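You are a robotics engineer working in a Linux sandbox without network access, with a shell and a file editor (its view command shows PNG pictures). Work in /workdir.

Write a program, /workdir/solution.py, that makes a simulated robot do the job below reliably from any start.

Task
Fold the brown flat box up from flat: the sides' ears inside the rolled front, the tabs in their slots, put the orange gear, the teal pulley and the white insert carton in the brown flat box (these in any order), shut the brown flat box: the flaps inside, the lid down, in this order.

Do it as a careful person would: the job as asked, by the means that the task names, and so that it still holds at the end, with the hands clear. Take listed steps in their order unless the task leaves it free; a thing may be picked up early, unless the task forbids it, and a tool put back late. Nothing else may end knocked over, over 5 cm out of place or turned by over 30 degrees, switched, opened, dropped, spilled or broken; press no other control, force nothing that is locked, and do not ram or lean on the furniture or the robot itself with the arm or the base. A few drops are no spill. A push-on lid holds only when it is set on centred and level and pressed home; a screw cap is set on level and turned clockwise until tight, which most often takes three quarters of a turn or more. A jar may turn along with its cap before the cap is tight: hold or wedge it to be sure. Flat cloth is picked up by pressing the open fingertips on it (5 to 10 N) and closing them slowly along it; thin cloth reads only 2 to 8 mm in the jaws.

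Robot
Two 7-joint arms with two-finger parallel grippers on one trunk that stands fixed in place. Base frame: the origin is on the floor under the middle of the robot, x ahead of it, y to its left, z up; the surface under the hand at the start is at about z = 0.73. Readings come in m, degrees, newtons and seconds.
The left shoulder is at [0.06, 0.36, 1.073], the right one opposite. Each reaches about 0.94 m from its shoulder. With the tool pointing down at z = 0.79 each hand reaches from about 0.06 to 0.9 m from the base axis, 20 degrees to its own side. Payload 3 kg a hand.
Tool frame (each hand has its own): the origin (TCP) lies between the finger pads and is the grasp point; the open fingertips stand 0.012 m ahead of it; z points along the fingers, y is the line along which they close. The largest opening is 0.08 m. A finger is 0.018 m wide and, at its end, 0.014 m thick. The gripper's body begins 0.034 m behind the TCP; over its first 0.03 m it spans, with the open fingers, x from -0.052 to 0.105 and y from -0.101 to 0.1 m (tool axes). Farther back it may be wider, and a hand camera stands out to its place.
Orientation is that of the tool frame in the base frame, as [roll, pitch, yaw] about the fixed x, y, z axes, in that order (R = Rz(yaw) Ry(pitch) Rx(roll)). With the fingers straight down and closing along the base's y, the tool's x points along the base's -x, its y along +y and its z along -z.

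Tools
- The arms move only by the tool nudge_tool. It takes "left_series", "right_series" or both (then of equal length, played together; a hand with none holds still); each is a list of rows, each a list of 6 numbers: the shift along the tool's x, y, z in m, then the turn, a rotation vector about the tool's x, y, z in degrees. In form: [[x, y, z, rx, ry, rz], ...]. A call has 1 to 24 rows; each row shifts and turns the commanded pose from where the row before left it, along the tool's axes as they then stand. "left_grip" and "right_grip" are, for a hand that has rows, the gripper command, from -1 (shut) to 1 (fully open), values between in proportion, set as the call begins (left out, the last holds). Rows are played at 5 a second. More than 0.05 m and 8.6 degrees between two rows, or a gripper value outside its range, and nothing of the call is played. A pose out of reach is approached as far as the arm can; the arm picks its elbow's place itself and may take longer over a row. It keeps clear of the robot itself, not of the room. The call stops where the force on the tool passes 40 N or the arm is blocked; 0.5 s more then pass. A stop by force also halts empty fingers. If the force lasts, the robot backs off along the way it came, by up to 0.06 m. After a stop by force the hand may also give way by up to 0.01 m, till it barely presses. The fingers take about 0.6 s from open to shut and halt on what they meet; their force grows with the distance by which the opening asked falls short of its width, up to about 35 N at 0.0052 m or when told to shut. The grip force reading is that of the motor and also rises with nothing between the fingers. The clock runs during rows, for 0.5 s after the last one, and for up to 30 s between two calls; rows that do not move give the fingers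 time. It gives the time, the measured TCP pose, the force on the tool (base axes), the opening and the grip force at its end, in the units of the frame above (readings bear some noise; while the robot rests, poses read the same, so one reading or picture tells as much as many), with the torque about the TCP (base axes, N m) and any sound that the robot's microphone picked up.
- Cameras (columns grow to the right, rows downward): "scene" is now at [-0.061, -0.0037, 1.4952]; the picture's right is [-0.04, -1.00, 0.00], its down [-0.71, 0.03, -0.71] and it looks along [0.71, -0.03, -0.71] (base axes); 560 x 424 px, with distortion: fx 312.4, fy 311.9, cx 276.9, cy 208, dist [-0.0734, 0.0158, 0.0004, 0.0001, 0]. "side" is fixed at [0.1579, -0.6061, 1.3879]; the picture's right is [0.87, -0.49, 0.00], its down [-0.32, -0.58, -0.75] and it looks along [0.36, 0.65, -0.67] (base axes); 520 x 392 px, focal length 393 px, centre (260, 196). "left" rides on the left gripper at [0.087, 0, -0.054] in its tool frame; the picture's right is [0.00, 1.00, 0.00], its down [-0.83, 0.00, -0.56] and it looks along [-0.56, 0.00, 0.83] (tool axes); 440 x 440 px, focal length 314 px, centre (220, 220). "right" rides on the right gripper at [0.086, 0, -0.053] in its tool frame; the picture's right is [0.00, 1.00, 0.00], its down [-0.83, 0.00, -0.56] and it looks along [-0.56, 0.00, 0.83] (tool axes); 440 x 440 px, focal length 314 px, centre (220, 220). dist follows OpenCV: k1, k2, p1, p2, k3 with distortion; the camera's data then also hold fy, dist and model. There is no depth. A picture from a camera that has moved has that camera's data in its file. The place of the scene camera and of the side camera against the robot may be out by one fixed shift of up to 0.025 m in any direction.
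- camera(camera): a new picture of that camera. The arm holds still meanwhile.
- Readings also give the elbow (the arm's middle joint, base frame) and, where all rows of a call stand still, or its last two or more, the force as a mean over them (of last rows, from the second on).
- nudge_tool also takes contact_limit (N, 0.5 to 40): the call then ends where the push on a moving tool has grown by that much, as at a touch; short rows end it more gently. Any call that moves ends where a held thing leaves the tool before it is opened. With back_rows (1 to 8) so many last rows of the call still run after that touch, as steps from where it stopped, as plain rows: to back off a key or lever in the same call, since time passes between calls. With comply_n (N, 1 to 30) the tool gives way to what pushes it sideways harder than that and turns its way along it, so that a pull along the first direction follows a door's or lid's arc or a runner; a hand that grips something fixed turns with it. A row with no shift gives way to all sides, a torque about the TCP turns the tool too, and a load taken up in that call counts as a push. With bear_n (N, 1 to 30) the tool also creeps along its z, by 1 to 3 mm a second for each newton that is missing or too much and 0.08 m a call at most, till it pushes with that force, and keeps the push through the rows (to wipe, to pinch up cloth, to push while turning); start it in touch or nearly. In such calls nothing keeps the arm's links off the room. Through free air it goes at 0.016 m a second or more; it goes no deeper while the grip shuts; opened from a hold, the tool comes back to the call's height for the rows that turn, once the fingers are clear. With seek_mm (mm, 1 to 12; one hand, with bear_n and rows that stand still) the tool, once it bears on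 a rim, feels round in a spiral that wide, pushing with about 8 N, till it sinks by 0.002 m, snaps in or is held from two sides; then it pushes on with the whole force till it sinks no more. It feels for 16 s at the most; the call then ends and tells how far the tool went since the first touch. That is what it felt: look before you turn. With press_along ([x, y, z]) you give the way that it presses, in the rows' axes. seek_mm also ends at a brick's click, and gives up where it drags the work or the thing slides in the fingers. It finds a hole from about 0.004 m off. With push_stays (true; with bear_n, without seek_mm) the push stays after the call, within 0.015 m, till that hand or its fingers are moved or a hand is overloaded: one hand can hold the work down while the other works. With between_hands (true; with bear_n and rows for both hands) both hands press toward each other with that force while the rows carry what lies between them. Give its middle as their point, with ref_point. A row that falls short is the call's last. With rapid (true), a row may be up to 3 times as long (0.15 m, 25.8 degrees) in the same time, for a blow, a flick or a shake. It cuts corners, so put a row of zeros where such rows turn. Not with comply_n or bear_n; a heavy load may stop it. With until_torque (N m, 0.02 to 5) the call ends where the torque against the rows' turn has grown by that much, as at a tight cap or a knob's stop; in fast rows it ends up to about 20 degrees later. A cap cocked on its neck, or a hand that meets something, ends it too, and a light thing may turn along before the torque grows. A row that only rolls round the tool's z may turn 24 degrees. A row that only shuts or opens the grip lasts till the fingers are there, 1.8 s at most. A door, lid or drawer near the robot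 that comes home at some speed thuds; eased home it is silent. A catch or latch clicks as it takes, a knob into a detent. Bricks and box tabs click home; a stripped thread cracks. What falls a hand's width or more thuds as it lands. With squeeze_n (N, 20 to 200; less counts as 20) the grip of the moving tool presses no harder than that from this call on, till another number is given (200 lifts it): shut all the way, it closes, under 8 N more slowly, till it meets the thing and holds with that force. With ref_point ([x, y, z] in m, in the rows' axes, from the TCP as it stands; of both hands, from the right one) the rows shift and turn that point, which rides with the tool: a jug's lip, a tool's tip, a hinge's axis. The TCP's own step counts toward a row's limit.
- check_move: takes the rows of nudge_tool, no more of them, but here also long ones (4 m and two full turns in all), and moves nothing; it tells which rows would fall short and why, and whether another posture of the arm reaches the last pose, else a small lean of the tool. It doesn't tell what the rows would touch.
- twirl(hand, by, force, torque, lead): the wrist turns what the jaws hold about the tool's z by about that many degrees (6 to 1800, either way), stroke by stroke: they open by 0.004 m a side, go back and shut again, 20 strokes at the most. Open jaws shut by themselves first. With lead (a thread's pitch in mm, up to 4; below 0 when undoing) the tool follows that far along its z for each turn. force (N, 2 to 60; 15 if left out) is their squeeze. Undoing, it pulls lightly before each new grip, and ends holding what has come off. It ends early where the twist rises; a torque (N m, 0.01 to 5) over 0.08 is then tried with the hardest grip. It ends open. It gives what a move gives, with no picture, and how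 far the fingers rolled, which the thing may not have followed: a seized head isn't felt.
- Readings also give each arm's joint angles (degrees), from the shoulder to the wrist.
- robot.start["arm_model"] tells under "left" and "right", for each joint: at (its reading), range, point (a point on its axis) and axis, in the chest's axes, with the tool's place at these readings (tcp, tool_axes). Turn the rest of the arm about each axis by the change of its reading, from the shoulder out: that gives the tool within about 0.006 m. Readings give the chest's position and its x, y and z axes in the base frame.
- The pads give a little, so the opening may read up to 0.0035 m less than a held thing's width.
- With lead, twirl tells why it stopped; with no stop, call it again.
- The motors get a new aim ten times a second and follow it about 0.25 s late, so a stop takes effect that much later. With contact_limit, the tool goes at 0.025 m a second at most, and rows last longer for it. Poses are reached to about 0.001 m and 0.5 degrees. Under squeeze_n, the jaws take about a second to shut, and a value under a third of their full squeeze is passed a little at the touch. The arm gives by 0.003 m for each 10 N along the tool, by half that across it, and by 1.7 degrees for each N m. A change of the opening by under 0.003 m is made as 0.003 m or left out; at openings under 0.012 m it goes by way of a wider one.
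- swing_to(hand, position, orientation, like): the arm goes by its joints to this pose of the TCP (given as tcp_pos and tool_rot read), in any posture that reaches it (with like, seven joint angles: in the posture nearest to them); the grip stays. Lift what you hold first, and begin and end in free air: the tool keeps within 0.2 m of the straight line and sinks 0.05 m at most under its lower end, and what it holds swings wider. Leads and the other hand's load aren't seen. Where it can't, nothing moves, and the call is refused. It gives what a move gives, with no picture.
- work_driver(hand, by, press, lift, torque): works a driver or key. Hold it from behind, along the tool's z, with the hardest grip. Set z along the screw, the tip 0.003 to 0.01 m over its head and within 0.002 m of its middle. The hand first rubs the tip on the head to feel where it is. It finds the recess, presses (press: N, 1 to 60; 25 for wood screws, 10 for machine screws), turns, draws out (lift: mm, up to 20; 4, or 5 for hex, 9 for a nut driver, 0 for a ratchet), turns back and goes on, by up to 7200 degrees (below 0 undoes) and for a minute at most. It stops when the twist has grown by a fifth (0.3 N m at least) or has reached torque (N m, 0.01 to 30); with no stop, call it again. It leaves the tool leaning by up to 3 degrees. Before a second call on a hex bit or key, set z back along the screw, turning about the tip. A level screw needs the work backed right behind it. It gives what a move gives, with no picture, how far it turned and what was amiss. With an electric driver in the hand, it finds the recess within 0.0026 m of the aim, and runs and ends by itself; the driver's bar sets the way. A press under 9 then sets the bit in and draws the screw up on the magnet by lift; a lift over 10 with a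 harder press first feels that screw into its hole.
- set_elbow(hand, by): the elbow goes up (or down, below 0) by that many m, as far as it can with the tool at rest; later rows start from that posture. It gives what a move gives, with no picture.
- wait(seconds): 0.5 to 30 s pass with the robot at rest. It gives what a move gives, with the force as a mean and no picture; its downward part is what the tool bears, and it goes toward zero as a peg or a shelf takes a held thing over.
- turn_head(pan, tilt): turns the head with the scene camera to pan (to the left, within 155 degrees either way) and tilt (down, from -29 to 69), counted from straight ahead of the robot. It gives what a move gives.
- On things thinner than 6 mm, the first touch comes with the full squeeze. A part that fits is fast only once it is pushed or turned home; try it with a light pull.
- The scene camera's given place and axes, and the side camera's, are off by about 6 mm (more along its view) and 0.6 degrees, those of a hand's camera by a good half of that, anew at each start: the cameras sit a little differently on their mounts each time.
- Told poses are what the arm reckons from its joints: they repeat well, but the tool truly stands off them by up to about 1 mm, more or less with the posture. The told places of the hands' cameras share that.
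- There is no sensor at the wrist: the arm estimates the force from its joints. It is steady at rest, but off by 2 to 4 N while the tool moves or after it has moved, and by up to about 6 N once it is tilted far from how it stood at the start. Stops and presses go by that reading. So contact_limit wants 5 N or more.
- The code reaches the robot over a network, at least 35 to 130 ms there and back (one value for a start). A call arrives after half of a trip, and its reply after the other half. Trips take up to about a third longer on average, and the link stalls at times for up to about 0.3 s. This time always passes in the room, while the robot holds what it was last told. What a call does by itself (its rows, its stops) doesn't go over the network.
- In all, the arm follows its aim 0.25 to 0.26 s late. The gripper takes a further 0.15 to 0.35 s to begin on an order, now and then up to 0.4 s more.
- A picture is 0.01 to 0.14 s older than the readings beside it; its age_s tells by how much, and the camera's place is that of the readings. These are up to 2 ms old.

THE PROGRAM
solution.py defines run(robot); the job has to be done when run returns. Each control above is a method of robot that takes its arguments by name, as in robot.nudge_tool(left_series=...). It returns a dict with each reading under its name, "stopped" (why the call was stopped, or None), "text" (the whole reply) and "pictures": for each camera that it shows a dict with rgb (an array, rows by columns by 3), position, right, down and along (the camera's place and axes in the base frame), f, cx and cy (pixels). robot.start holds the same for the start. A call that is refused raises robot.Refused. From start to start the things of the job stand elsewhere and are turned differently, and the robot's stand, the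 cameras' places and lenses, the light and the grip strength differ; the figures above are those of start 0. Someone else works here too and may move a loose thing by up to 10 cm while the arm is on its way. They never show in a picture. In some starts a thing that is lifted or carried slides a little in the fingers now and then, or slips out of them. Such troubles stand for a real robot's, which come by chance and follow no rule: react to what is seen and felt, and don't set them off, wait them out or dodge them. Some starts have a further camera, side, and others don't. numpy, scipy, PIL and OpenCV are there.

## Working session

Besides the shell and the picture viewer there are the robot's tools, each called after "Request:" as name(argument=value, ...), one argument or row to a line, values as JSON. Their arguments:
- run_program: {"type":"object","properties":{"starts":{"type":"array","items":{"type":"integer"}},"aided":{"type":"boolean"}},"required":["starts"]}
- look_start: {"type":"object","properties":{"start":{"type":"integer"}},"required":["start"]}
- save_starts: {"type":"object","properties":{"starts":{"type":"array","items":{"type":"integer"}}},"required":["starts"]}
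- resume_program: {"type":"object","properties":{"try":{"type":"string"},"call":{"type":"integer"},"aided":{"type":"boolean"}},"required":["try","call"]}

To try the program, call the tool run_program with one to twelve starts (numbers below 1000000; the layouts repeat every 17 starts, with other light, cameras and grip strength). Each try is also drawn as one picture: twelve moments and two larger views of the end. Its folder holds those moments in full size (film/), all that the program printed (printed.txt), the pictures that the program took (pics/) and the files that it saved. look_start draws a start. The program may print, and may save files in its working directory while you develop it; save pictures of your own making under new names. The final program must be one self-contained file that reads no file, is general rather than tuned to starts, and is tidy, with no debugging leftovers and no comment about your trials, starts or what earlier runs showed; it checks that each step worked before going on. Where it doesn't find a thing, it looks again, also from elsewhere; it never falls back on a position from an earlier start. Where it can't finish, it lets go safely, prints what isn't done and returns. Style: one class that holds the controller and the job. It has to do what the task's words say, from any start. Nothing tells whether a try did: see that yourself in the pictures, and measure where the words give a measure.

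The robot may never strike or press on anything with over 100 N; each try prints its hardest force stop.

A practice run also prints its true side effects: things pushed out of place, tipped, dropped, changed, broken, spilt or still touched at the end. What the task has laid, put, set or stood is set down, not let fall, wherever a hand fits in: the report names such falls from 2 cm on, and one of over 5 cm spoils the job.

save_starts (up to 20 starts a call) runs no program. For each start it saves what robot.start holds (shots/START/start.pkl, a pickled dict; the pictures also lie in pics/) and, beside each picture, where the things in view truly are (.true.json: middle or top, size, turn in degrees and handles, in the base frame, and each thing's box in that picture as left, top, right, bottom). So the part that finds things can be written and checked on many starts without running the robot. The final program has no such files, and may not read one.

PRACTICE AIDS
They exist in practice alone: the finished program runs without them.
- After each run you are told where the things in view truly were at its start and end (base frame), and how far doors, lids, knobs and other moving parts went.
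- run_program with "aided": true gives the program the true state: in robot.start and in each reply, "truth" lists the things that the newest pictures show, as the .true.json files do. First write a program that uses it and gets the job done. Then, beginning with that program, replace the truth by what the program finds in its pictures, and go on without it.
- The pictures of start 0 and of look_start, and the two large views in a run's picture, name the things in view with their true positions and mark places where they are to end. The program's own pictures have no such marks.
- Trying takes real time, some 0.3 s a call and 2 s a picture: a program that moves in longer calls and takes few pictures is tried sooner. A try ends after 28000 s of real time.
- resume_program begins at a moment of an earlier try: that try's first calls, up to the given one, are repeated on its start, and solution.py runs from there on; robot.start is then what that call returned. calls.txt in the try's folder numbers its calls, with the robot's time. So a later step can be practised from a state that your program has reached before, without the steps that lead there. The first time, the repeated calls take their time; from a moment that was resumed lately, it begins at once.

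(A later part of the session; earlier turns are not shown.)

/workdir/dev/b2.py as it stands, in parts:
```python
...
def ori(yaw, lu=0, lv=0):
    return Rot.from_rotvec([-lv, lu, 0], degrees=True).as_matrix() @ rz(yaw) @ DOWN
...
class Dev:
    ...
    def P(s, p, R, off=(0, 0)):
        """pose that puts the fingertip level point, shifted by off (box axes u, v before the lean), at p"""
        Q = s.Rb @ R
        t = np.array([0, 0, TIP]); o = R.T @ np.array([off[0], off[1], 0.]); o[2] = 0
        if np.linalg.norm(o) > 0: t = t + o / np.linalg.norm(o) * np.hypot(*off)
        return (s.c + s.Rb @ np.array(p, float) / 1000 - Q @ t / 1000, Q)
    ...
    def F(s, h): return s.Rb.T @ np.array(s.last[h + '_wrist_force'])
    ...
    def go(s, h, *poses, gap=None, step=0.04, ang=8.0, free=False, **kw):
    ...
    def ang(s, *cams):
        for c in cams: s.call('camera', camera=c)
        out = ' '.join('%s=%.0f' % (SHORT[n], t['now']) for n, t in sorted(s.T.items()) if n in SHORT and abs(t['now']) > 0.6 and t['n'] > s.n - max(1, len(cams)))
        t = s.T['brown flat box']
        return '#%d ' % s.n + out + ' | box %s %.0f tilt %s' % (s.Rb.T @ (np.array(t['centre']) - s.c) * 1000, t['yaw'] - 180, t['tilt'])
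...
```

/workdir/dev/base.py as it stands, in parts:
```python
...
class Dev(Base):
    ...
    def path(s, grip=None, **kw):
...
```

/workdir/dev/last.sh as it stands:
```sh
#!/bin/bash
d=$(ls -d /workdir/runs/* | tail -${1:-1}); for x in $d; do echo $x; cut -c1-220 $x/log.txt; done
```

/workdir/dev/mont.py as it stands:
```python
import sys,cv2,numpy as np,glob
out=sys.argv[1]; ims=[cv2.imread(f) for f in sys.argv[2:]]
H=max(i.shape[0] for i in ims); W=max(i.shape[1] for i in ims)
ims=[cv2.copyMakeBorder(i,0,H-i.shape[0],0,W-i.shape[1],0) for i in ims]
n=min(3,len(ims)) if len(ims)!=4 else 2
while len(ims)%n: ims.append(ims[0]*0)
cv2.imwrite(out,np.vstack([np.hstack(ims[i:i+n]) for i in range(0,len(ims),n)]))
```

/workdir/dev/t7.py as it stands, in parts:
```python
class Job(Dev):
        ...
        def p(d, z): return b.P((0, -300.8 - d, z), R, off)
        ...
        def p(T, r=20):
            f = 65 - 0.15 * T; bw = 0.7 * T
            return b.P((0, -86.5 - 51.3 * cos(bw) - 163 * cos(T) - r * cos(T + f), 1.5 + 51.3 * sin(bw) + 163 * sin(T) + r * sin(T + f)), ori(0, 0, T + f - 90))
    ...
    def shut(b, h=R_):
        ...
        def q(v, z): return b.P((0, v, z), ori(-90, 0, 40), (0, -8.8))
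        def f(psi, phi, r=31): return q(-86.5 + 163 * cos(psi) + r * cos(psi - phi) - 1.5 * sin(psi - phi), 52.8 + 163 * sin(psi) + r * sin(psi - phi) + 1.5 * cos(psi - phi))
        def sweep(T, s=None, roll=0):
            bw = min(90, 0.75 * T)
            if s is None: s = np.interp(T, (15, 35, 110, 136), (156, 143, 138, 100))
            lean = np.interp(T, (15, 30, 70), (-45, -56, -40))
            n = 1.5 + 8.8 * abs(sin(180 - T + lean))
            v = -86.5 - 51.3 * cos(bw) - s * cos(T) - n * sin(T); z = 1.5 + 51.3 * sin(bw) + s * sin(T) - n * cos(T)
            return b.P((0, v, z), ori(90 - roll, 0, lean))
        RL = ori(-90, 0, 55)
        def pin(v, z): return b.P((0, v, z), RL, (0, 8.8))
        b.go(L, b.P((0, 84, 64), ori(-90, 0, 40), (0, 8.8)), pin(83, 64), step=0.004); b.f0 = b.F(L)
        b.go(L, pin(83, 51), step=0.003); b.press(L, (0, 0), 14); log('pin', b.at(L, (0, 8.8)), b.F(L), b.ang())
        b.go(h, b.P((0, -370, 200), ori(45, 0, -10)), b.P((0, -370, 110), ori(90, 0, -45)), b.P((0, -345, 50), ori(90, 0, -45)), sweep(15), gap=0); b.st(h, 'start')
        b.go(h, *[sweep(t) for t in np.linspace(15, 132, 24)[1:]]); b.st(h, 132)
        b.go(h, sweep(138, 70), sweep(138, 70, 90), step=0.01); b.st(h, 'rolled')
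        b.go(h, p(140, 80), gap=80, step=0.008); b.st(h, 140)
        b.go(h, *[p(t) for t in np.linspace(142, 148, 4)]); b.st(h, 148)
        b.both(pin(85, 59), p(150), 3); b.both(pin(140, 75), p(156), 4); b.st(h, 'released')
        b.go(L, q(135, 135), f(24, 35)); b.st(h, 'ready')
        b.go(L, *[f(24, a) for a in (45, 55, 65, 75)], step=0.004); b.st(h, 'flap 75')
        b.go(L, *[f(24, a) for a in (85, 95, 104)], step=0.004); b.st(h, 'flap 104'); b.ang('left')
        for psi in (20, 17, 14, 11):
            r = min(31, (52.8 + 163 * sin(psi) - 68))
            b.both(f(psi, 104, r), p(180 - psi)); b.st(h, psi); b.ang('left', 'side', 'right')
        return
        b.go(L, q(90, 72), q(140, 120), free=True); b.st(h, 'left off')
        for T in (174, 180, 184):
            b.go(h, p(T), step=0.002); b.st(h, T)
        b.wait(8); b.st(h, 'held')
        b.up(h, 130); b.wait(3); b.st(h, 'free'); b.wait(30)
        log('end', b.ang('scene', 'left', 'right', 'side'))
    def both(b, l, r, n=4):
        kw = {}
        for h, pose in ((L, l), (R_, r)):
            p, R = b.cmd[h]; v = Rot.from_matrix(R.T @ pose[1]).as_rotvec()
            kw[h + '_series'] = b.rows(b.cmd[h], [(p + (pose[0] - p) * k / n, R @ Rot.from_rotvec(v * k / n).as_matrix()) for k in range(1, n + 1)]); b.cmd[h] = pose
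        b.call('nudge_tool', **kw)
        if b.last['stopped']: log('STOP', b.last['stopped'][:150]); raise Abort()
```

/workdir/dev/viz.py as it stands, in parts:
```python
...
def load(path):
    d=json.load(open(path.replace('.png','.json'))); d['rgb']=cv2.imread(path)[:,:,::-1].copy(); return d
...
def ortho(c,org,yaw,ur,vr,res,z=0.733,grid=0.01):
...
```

View /workdir/v/m.png

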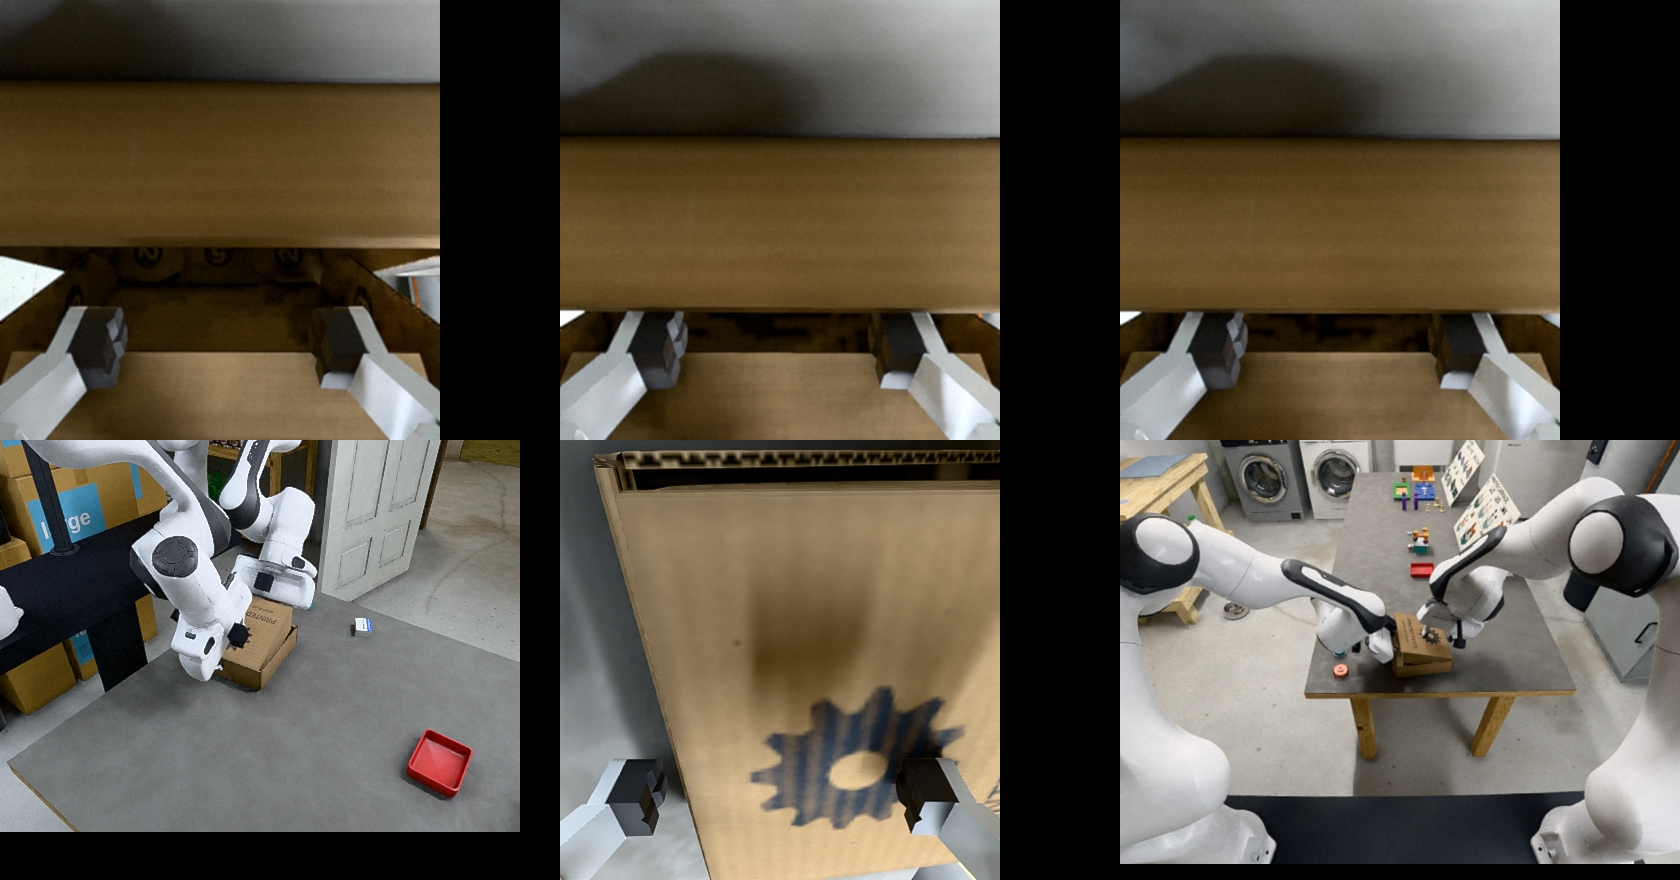

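```bash
cd /workdir && python3 - <<'E'
s=open('dev/t7.py').read()
s=s.replace("        return\n","").replace("; b.ang('left', 'side', 'right')\n","\n").replace("; b.ang('left')\n","\n")
s=s.replace("b.go(L, b.P((0, 84, 64), ori(-90, 0, 40), (0, 8.8)), pin(83, 64), step=0.004); b.f0 = b.F(L)","b.go(L, b.P((0, 84, 70), ori(-90, 0, 40), (0, 8.8)), step=0.004, free=True); b.go(L, pin(83, 62), free=True); b.f0 = b.F(L)")
s=s.replace("b.both(pin(85, 59), p(150), 3); b.both(pin(140, 75), p(156), 4)","b.both(pin(83, 60), p(150), 3); b.both(pin(140, 78), p(156), 4)")
s=s.replace("def f(psi, phi, r=31)","def f(psi, phi, r=25)").replace("r = min(31,","r = min(25,")
open('dev/t7.py','w').write(s)
E
cat dev/b2.py dev/t7.py > solution.py
```

```text
(no output)
```

Request:
resume_program(
  try="038_start11",
  call=282,
  aided=true,
)

```text
start 11: the program ran to its end; ended at 580 s after 50 calls; force stops 0; side effects: none; picture: runs/043_start11/film.png
truly, at the start (base frame, m): brown flat box middle [0.605, -0.07, 0.731], turned -174.0 degrees; orange gear middle [0.524, 0.178, 0.741], turned 11.0 degrees; brown flat box inside top [0.605, -0.072, 0.733], turned -174.0 degrees; teal pulley middle [0.607, 0.193, 0.74], turned 3.0 degrees; white insert carton middle [0.776, 0.18, 0.74], turned -62.0 degrees; brown flat box back wall middle [0.617, -0.182, 0.731], turned to -0.0 degrees (shut 90.0, open 0.0); brown flat box right back ear middle [0.506, -0.194, 0.731], turned to 0.0 degrees (shut 90.0, open 0.0); brown flat box right side middle [0.493, -0.083, 0.731], turned to 0.0 degrees (shut 90.0, open 0.0); brown flat box lid middle [0.629, -0.288, 0.731], turned to 0.0 degrees (shut 90.0, open 0.0); brown flat box right lid wing middle [0.528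, -0.303, 0.731], turned to 0.0 degrees (shut 90.0, open 0.0); brown flat box left back ear middle [0.729, -0.169, 0.731], turned to 0.0 degrees (shut 90.0, open 0.0); brown flat box left side middle [0.716, -0.058, 0.731], turned to 0.0 degrees (shut 90.0, open 0.0); brown flat box left lid wing middle [0.731, -0.28, 0.731], turned to 0.0 degrees (shut 90.0, open 0.0); brown flat box front wall middle [0.593, 0.041, 0.731], turned to -0.0 degrees (shut 90.0, open 0.0); brown flat box inner wall middle [0.586, 0.098, 0.731], turned to -0.0 degrees (shut 90.0, open 0.0); brown flat box right front ear middle [0.481, 0.029, 0.731], turned to -0.0 degrees (shut 90.0, open 0.0)
truly, at the end (base frame, m): brown flat box middle [0.602, -0.061, 0.732], turned -173.0 degrees; orange gear middle [0.524, 0.178, 0.741], turned 11.0 degrees; teal pulley middle [0.607, 0.193, 0.74], turned 3.0 degrees; white insert carton middle [0.776, 0.18, 0.74], turned -62.0 degrees; brown flat box wall top middle [0.591, 0.022, 0.783], turned to 82.1 degrees (shut 90.0, open 0.0); brown flat box lid middle [0.602, -0.068, 0.779], turned to 94.4 degrees (shut 90.0, open 0.0); brown flat box front wall middle [0.591, 0.025, 0.757], turned to 89.5 degrees (shut 90.0, open 0.0); brown flat box inner wall middle [0.592, 0.018, 0.758], turned to 97.0 degrees (shut 90.0, open 0.0); brown flat box back wall middle [0.612, -0.148, 0.757], turned to 87.7 degrees (shut 90.0, open 0.0); brown flat box lid flap middle [0.592, 0.014, 0.755], turned to 85.3 degrees (shut 90.0, open 0.0); brown flat box right front ear middle [0.534, 0.015, 0.757], turned to 89.6 degrees (shut 90.0, open 0.0); brown flat box right back ear middle [0.554, -0.151, 0.757], turned to 89.6 degrees (shut 90.0, open 0.0); brown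 flat box right lid wing middle [0.522, -0.076, 0.76], turned to 92.8 degrees (shut 90.0, open 0.0); brown flat box left lid wing middle [0.683, -0.055, 0.76], turned to 90.6 degrees (shut 90.0, open 0.0); brown flat box right side middle [0.516, -0.072, 0.757], turned to 89.6 degrees (shut 90.0, open 0.0); brown flat box left side middle [0.688, -0.05, 0.757], turned to 89.6 degrees (shut 90.0, open 0.0)
truly, parts that move: brown flat box back wall turns from 90 (shut) to 0 (open) degrees: -0 at the start, -0 to 90.5 on the way, 87.7 at the end; brown flat box right back ear turns from 90 (shut) to 0 (open) degrees: 0 at the start, 0 to 90.3 on the way, 89.6 at the end; brown flat box right side turns from 90 (shut) to 0 (open) degrees: 0 at the start, 0 to 89.6 on the way, 89.6 at the end; brown flat box lid turns from 90 (shut) to 0 (open) degrees: 0 at the start, 0 to 94.4 on the way, 94.4 at the end; brown flat box right lid wing turns from 90 (shut) to 0 (open) degrees: 0 at the start, 0 to 93.4 on the way, 92.8 at the end; brown flat box left back ear turns from 90 (shut) to 0 (open) degrees: 0 at the start, 0 to 90.3 on the way, 89.7 at the end; brown flat box left side turns from 90 (shut) to 0 (open) degrees: 0 at the start, 0 to 89.6 on the way, 89.6 at the end; brown flat box left lid wing turns from 90 (shut) to 0 (open) degrees: 0 at the start, 0 to 90.9 on the way, 90.6 at the end
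```

```bash
cd /workdir && dev/last.sh; d=$(ls -d runs/* | tail -1); python3 dev/mont.py v/m.png $(ls $d/pics/*side.png | tail -1) $(ls $d/pics/*left.png | tail -1); tail -1 $d/calls.txt
```

```text
/workdir/runs/043_start11
pin [ 0.3 83.6 53.9] [ 1.   1.5 12.3] #5 FW=90 IW=97 fbe=86 fw=91 FS=89 LID=4 flap=59 nbe=86 nw=93 NS=89 WT=82 | box [-1.   0.1  1. ] -353 tilt 0
start [   0.2 -262.2   71.3] [-4.9 -0.8 -0.1] [ 0.3 73.8 68.2] [ 0.5  2.5 14. ] #7 BW=25 fbe=86 fw=91 FS=89 LID=4 flap=59 nbe=86 nw=93 NS=89 | box [-1.   0.1  1. ] -353 tilt 0 
132 [  0.3  12.5 159.1] [-4.7 -1.1  2.6] [ 0.2 73.9 68.2] [ 0.7  2.5 14.1] #9 BW=90 fw=91 FS=89 LID=41 flap=59 nw=93 NS=89 | box [-1.   0.1  1. ] -353 tilt 0 
rolled [ -0.1  -5.3 126.8] [-5.1 -1.4  1.5] [ 0.2 74.  68.2] [ 0.6  2.6 13.9] #11 BW=90 fw=91 FS=89 LID=47 flap=59 nw=93 NS=89 | box [-1.   0.1  1. ] -353 tilt 0 
140 [  0.2 -26.6 105.8] [-3.7 -0.   2.3] [ 0.2 73.8 68.2] [ 0.5  2.3 13.8] #13 BW=90 fw=91 FS=89 LID=49 flap=59 nw=93 NS=89 | box [-1.   0.1  1. ] -353 tilt 0 
148 [  0.1 -24.3  95.9] [-5.2 -3.   3.1] [ 0.2 73.9 68.2] [ 0.6  2.3 13.7] #15 BW=90 fw=91 FS=89 LID=55 flap=59 nw=93 NS=89 | box [-1.   0.1  1. ] -353 tilt 0 
released [  0.4 -16.5  85.8] [-4.4 -2.5  1.5] [ -0.7 130.5  91.9] [ 0.2  0.6 -0.1] #18 BW=90 fw=91 FS=89 LID=62 flap=59 nw=93 | box [0.1 9.1 1. ] -353 tilt 0 
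ready [ -0.  -17.3  85.8] [-4.8 -1.1  1.8] [ -0.1  87.9 115.3] [-1.2  2.7  1.3] #20 BW=90 fw=91 FS=89 LID=61 flap=68 nw=93 | box [ 0.2 10.   1. ] -353 tilt 0 
flap 75 [  0.1 -17.6  85.3] [-4.1 -3.3 -0.7] [  0.   79.7 100.7] [-0.6  4.3  2.7] #22 BW=90 fw=91 FS=89 LID=65 flap=91 nw=93 | box [1.  7.9 1. ] -353 tilt 0 
flap 104 [  0.4 -17.9  85.7] [-4.4 -3.8  1. ] [ 0.3 69.8 93.7] [0.6 4.2 1.5] #24 BW=88 fbe=89 fw=91 FS=89 LID=65 flap=113 nbe=89 nw=93 | box [0.1 9.1 1. ] -353 tilt 0 
20 [  0.1 -15.4  80.4] [-4.9 -3.6  1.2] [ 0.  71.7 83.6] [0.6 1.9 1.9] #26 BW=88 fbe=89 fw=91 FS=89 LID=70 flap=113 nbe=89 nw=93 | box [-0.   8.1  1. ] -353 tilt 0 
17 [  0.2 -14.7  77.3] [-2.9 -2.6  0.5] [-0.  72.7 74.9] [0.  3.6 1.7] #28 BW=87 fbe=89 fw=91 FS=89 LID=74 flap=111 nbe=89 nw=93 | box [-0.1  7.1  1. ] -353 tilt 0 
14 [  0.4 -12.5  72.8] [-3.  -1.2  1.8] [-0.  74.4 67.3] [0.5 3.2 2.7] #30 BW=87 fbe=89 fw=91 FS=89 LID=77 flap=110 nbe=89 nw=93 | box [-0.1  7.1  1. ] -353 tilt 0 
11 [  0.1 -12.4  68.9] [-1.7 -3.9  0.7] [-0.  75.2 67.6] [0.3 3.7 1.9] #32 BW=86 fbe=89 fw=91 FS=89 LID=82 flap=108 nbe=89 nw=93 | box [-0.4  5.1  1. ] -353 tilt 0 
left off [  0.1 -11.5  68. ] [-2.6  0.3  1. ] [ -0.4 140.  119.3] [ 0.2 -0.1  0.9] #34 BW=87 fbe=89 fw=91 FS=89 LID=82 flap=92 nbe=89 nw=93 NS=89 | box [0.9 6.9 1. ] -353 tilt 0 
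174 [ -0.1 -10.5  62.4] [-3.6 -0.3  1.7] [ -0.4 139.9 119.2] [ 0.3 -0.   1. ] #36 BW=87 fbe=89 fw=91 FS=89 LID=86 flap=91 nbe=89 nw=93 NS=89 | box [0.9 6.9 1. ] -353 tilt 0 
180 [-0.4 -9.6 53.9] [-3.2 -0.3  2.3] [ -0.3 139.8 119.2] [ 0.8 -0.2  1.1] #38 BW=88 fw=91 FS=89 LID=92 flap=88 nw=93 NS=89 | box [-0.3  6.1  1. ] -353 tilt 0 
184 [-0.  -9.3 50.3] [-3.8 -0.5  4.7] [ -0.5 139.9 119.3] [1.2 0.6 1.1] #40 BW=88 fw=91 FS=90 LID=94 nw=93 NS=90 | box [0.7 6.  1. ] -353 tilt 0 
held [ 0.1 -9.3 50.4] [-3.2 -0.2  4.3] [ -0.5 139.9 119.3] [1.2 0.5 1.1] #42 BW=88 fw=91 FS=90 LID=94 nw=93 NS=90 | box [0.7 6.  1. ] -353 tilt 0 
free [ -0.5 -10.2 136.3] [-1.5 -1.  -1.1] [ -0.4 139.9 119.3] [1.1 0.7 1.1] #45 BW=88 fw=91 LID=94 flap=85 nw=93 NS=90 | box [0.7 6.  2. ] -353 tilt 0 
end #50 BW=88 FW=90 IW=97 fbe=90 fw=91 FS=90 LID=94 flap=85 nbe=90 nfe=90 nw=93 NS=90 WT=82 | box [0.7 6.  2. ] -353 tilt 0
332 579.6 s camera
```

View /workdir/v/m.png

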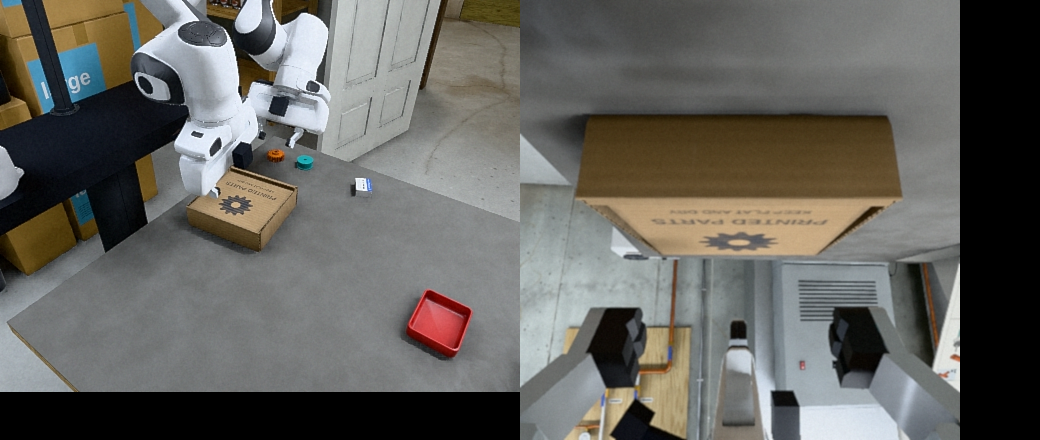

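```bash
cd /workdir && cp dev/t7.py dev/shut1.py && cp dev/t5.py dev/flap1.py && cp dev/t2.py dev/wing1.py
python3 - <<'E'
import sys; sys.path.insert(0,'dev')
from viz import *
ims=[]
for s in range(17):
    c=load(f'shots/{s}/pics/000_scene.png')
    im=ortho(c,(0,0),0,(0.3,1.1),(-0.7,0.45),0.0032,z=0.73,grid=0)
    for x in np.arange(0.4,1.1,0.1):
        for y in np.arange(-0.6,0.45,0.1): cv2.circle(im,(int((0.45-y)/0.0032),int((1.1-x)/0.0032)),2 if abs(y)<0.01 or abs(x-0.6)<0.01 else 1,(0,0,255),-1)
    cv2.putText(im,str(s),(3,20),0,0.7,(0,255,255),2); ims.append(im)
while len(ims)%5: ims.append(ims[0]*0)
cv2.imwrite('v/o.png',np.vstack([np.hstack(ims[i:i+5]) for i in range(0,len(ims),5)]))
E
```

```text
(no output)
```

View /workdir/v/o.png

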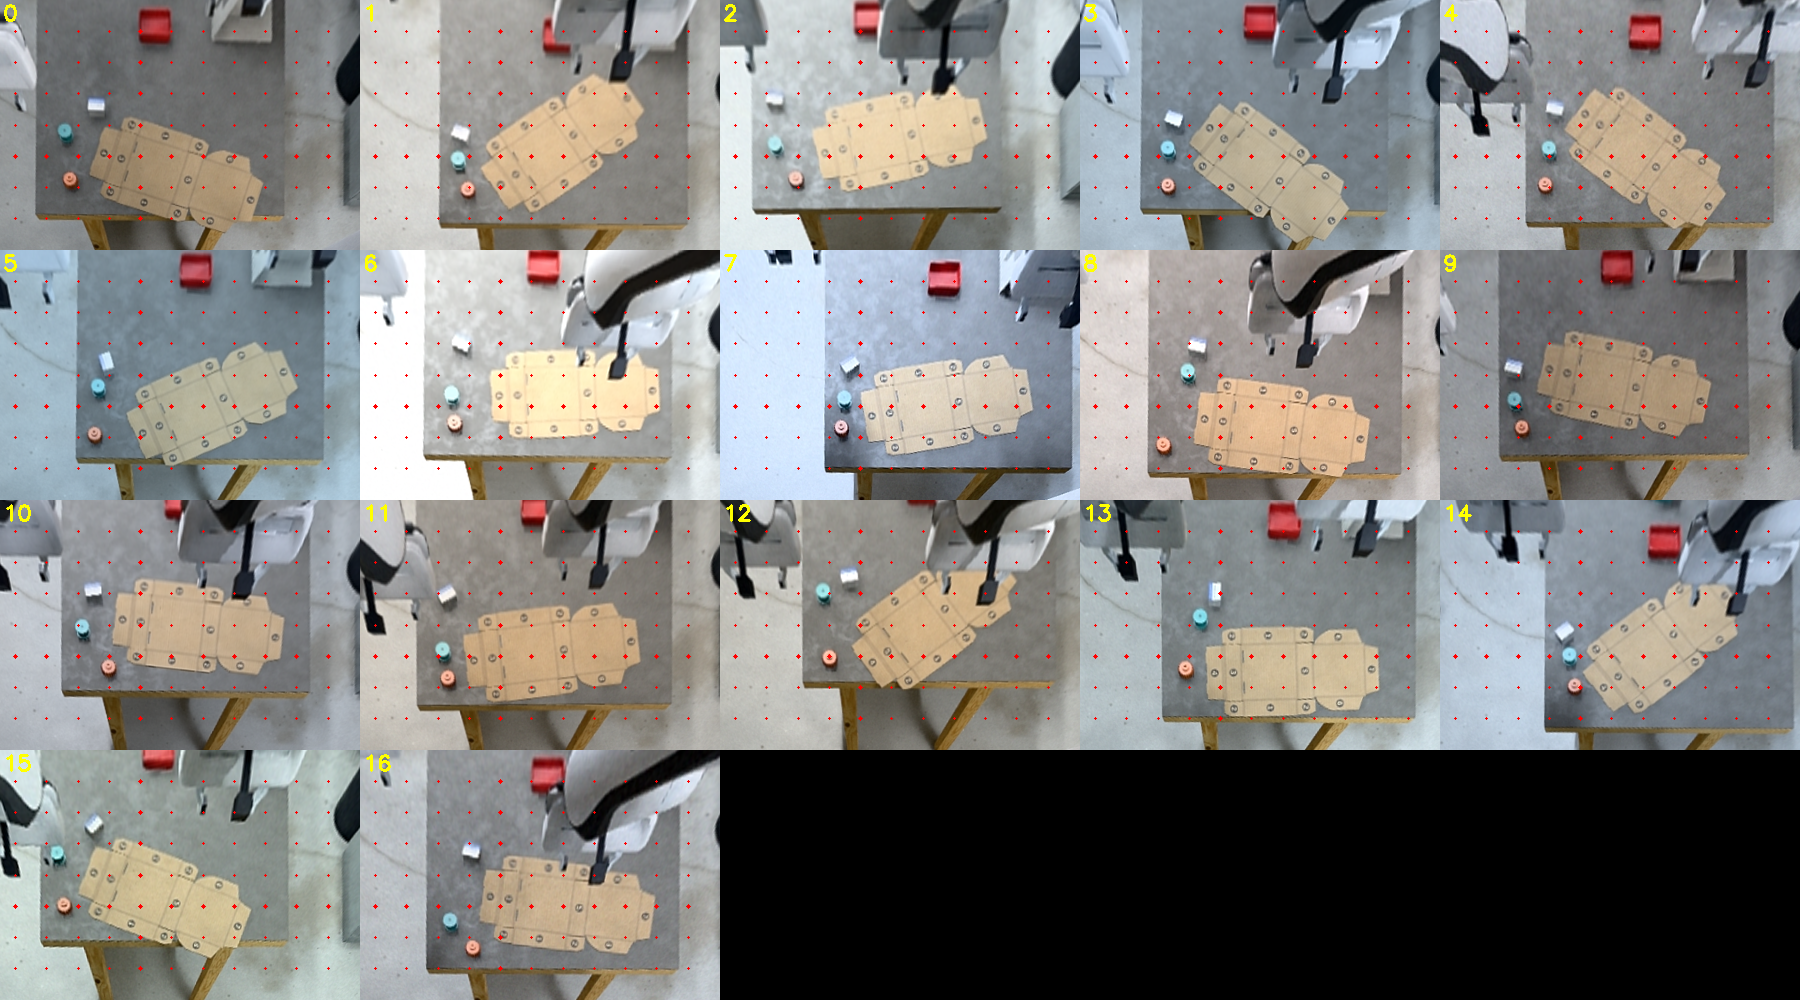

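```bash
cd /workdir; ls dev; cat dev/b2.py
```

```text
b2.py
base.py
exp1.py
exp2.py
exp3.py
exp4.py
exp5.py
exp6.py
exp7.py
flap1.py
geo.py
last.sh
mont.py
roll1.py
s1.py
shut1.py
t1.py
t2.py
t3.py
t4.py
t5.py
t6.py
t7.py
viz.py
wing1.py
import numpy as np, cv2, json, pickle, time
from scipy.spatial.transform import Rotation as Rot
np.set_printoptions(precision=1, suppress=True, linewidth=200)
def rz(a): return Rot.from_euler('z', a, degrees=True).as_matrix()
def sin(a): return np.sin(np.radians(a))
def cos(a): return np.cos(np.radians(a))
DOWN = np.diag([-1., 1., -1.])
LOG = open('log.txt', 'w', buffering=1)
def log(*a): print(*a, file=LOG)
def ori(yaw, lu=0, lv=0):
    return Rot.from_rotvec([-lv, lu, 0], degrees=True).as_matrix() @ rz(yaw) @ DOWN
L, R_ = 'left', 'right'
TIP = 12.4
SHORT = {'back wall':'BW','lid':'LID','right back ear':'nbe','left back ear':'fbe','right front ear':'nfe','left front ear':'ffe','right side':'NS','left side':'FS',
         'right lid wing':'nw','left lid wing':'fw','lid flap':'flap','front wall':'FW','wall top':'WT','inner wall':'IW'}
class Abort(Exception): pass
class Dev:
    def __init__(s, robot):
        s.r = robot; s.last = robot.start; s.n = 0
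        s.cmd = {h: s.meas(h) for h in (L, R_)}
        s.T = {}; s.gap = {h: s.last[h + '_grip_width'] * 1000 for h in (L, R_)}
        s.frame()
    def call(s, name, **kw):
        s.n += 1
        out = getattr(s.r, name)(**kw)
        if name != 'camera': s.last = out
        s.T.update({t['name'].replace('brown flat box ', ''): dict(t, n=s.n) for t in out.get('truth', [])})
        return out
    def frame(s):
        s.call('camera', camera='scene')
        t = s.T['brown flat box']
        s.c = np.array(t['centre'][:2] + [0.73]); s.Rb = rz(t['yaw'] - 180)
    def meas(s, h):
        return (np.array(s.last[h + '_tcp_pos'], float), Rot.from_euler('xyz', s.last[h + '_tool_rot'], degrees=True).as_matrix())
    def P(s, p, R, off=(0, 0)):
        """pose that puts the fingertip level point, shifted by off (box axes u, v before the lean), at p"""
        Q = s.Rb @ R
        t = np.array([0, 0, TIP]); o = R.T @ np.array([off[0], off[1], 0.]); o[2] = 0
        if np.linalg.norm(o) > 0: t = t + o / np.linalg.norm(o) * np.hypot(*off)
        return (s.c + s.Rb @ np.array(p, float) / 1000 - Q @ t / 1000, Q)
    def at(s, h, off=(0, 0)):
        p, Q = s.meas(h)
        return s.Rb.T @ (p - s.P((0, 0, 0), s.Rb.T @ Q, off)[0]) * 1000
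    def F(s, h): return s.Rb.T @ np.array(s.last[h + '_wrist_force'])
    def dense(s, start, poses, step, ang):
        out = []; p, R = start
        for q, Q in poses:
            v = Rot.from_matrix(R.T @ Q).as_rotvec()
            n = max(1, int(np.ceil(np.linalg.norm(q - p) / step)), int(np.ceil(np.degrees(np.linalg.norm(v)) / ang)))
            out += [(p + (q - p) * k / n, R @ Rot.from_rotvec(v * k / n).as_matrix()) for k in range(1, n + 1)]
            p, R = q, Q
        return out
    def rows(s, start, poses):
        out = []; p, R = start
        for q, Q in poses:
            out.append(list(R.T @ (q - p)) + list(Rot.from_matrix(R.T @ Q).as_rotvec(degrees=True))); p, R = q, Q
        return out
    def go(s, h, *poses, gap=None, step=0.04, ang=8.0, free=False, **kw):
        path = s.dense(s.cmd[h], poses, step, ang)
        if gap is not None: kw[h + '_grip'] = float(np.clip(gap / 40 - 1, -1, 1)); s.gap[h] = gap
        for i in range(0, len(path), 24):
            s.call('nudge_tool', **{h + '_series': s.rows(s.cmd[h], path[i:i + 24])}, **kw)
            s.cmd[h] = path[i:i + 24][-1]
            why = s.last['stopped']; short = [k for k in s.last if 'out of reach' in k]
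            for k in short: log('SHORT', s.n, k[:5], s.last[k])
            if why and 'as was asked' not in why: log('STOP', s.n, why[:150])
            if short or (why and 'as was asked' not in why): raise Abort()
            if why:
                s.cmd[h] = s.meas(h); return False
        if free: s.cmd[h] = s.meas(h)
        return True
    def jaws(s, h, gap, **kw):
        s.go(h, s.cmd[h], gap=gap, **kw)
    def up(s, h, z=80, gap=None):
        p, Q = s.cmd[h]
        s.go(h, (np.array([p[0], p[1], max(p[2], 0.73 + (z + TIP) / 1000)]), Q), free=True, gap=gap)
    def over(s, h, p, R, off=(0, 0), gap=None, z=80):
        s.up(h, z)
        s.go(h, s.P((p[0], p[1], max(z, p[2])), R, off), gap=gap, free=True)
        s.go(h, s.P(p, R, off), free=True)
    def touch(s, h, p, R, off=(0, 0), z=0):
        s.go(h, s.P((p[0], p[1], z - 2), R, off), step=0.004)
        return s.at(h, off)[2]
    def hold(s, h, p, R, gap=80, n=26):
        z = 3 + 8.8 * abs(R[2, 0]) + (gap / 2 + 14.2) * abs(R[2, 1])
        s.over(h, (p[0], p[1], z + 5), R, gap=gap)
        f0 = s.F(h)
        s.go(h, s.P((p[0], p[1], z - 3), R), step=0.004)
        s.f0 = f0
        s.press(h, (0, 0), n)
        log('hold', s.n, h, s.at(h), s.F(h), s.ang())
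    def press(s, h, side, n=26):
        for k in range(4):
            f = s.F(h) - s.f0; q, Q = s.cmd[h]
            e = np.array([side[0], side[1], min(n, f[2] + 18)]) - f
            if np.abs(e).max() < 2.5: break
            s.go(h, (q - s.Rb @ e * 0.00037, Q), step=0.003)
    def wait(s, t): s.call('wait', seconds=t)
    def ang(s, *cams):
        for c in cams: s.call('camera', camera=c)
        out = ' '.join('%s=%.0f' % (SHORT[n], t['now']) for n, t in sorted(s.T.items()) if n in SHORT and abs(t['now']) > 0.6 and t['n'] > s.n - max(1, len(cams)))
        t = s.T['brown flat box']
        return '#%d ' % s.n + out + ' | box %s %.0f tilt %s' % (s.Rb.T @ (np.array(t['centre']) - s.c) * 1000, t['yaw'] - 180, t['tilt'])
    def park(s, h):
        s.up(h); p, Q = s.cmd[h]
        s.go(h, (np.array([0.5, 0.33 if h == L else -0.42, 0.95]), Q), free=True)
def run(robot):
    b = Job(robot)
    try: b.main()
    except Abort: log('ABORT', b.ang('scene', 'left', 'right', 'side'))
```

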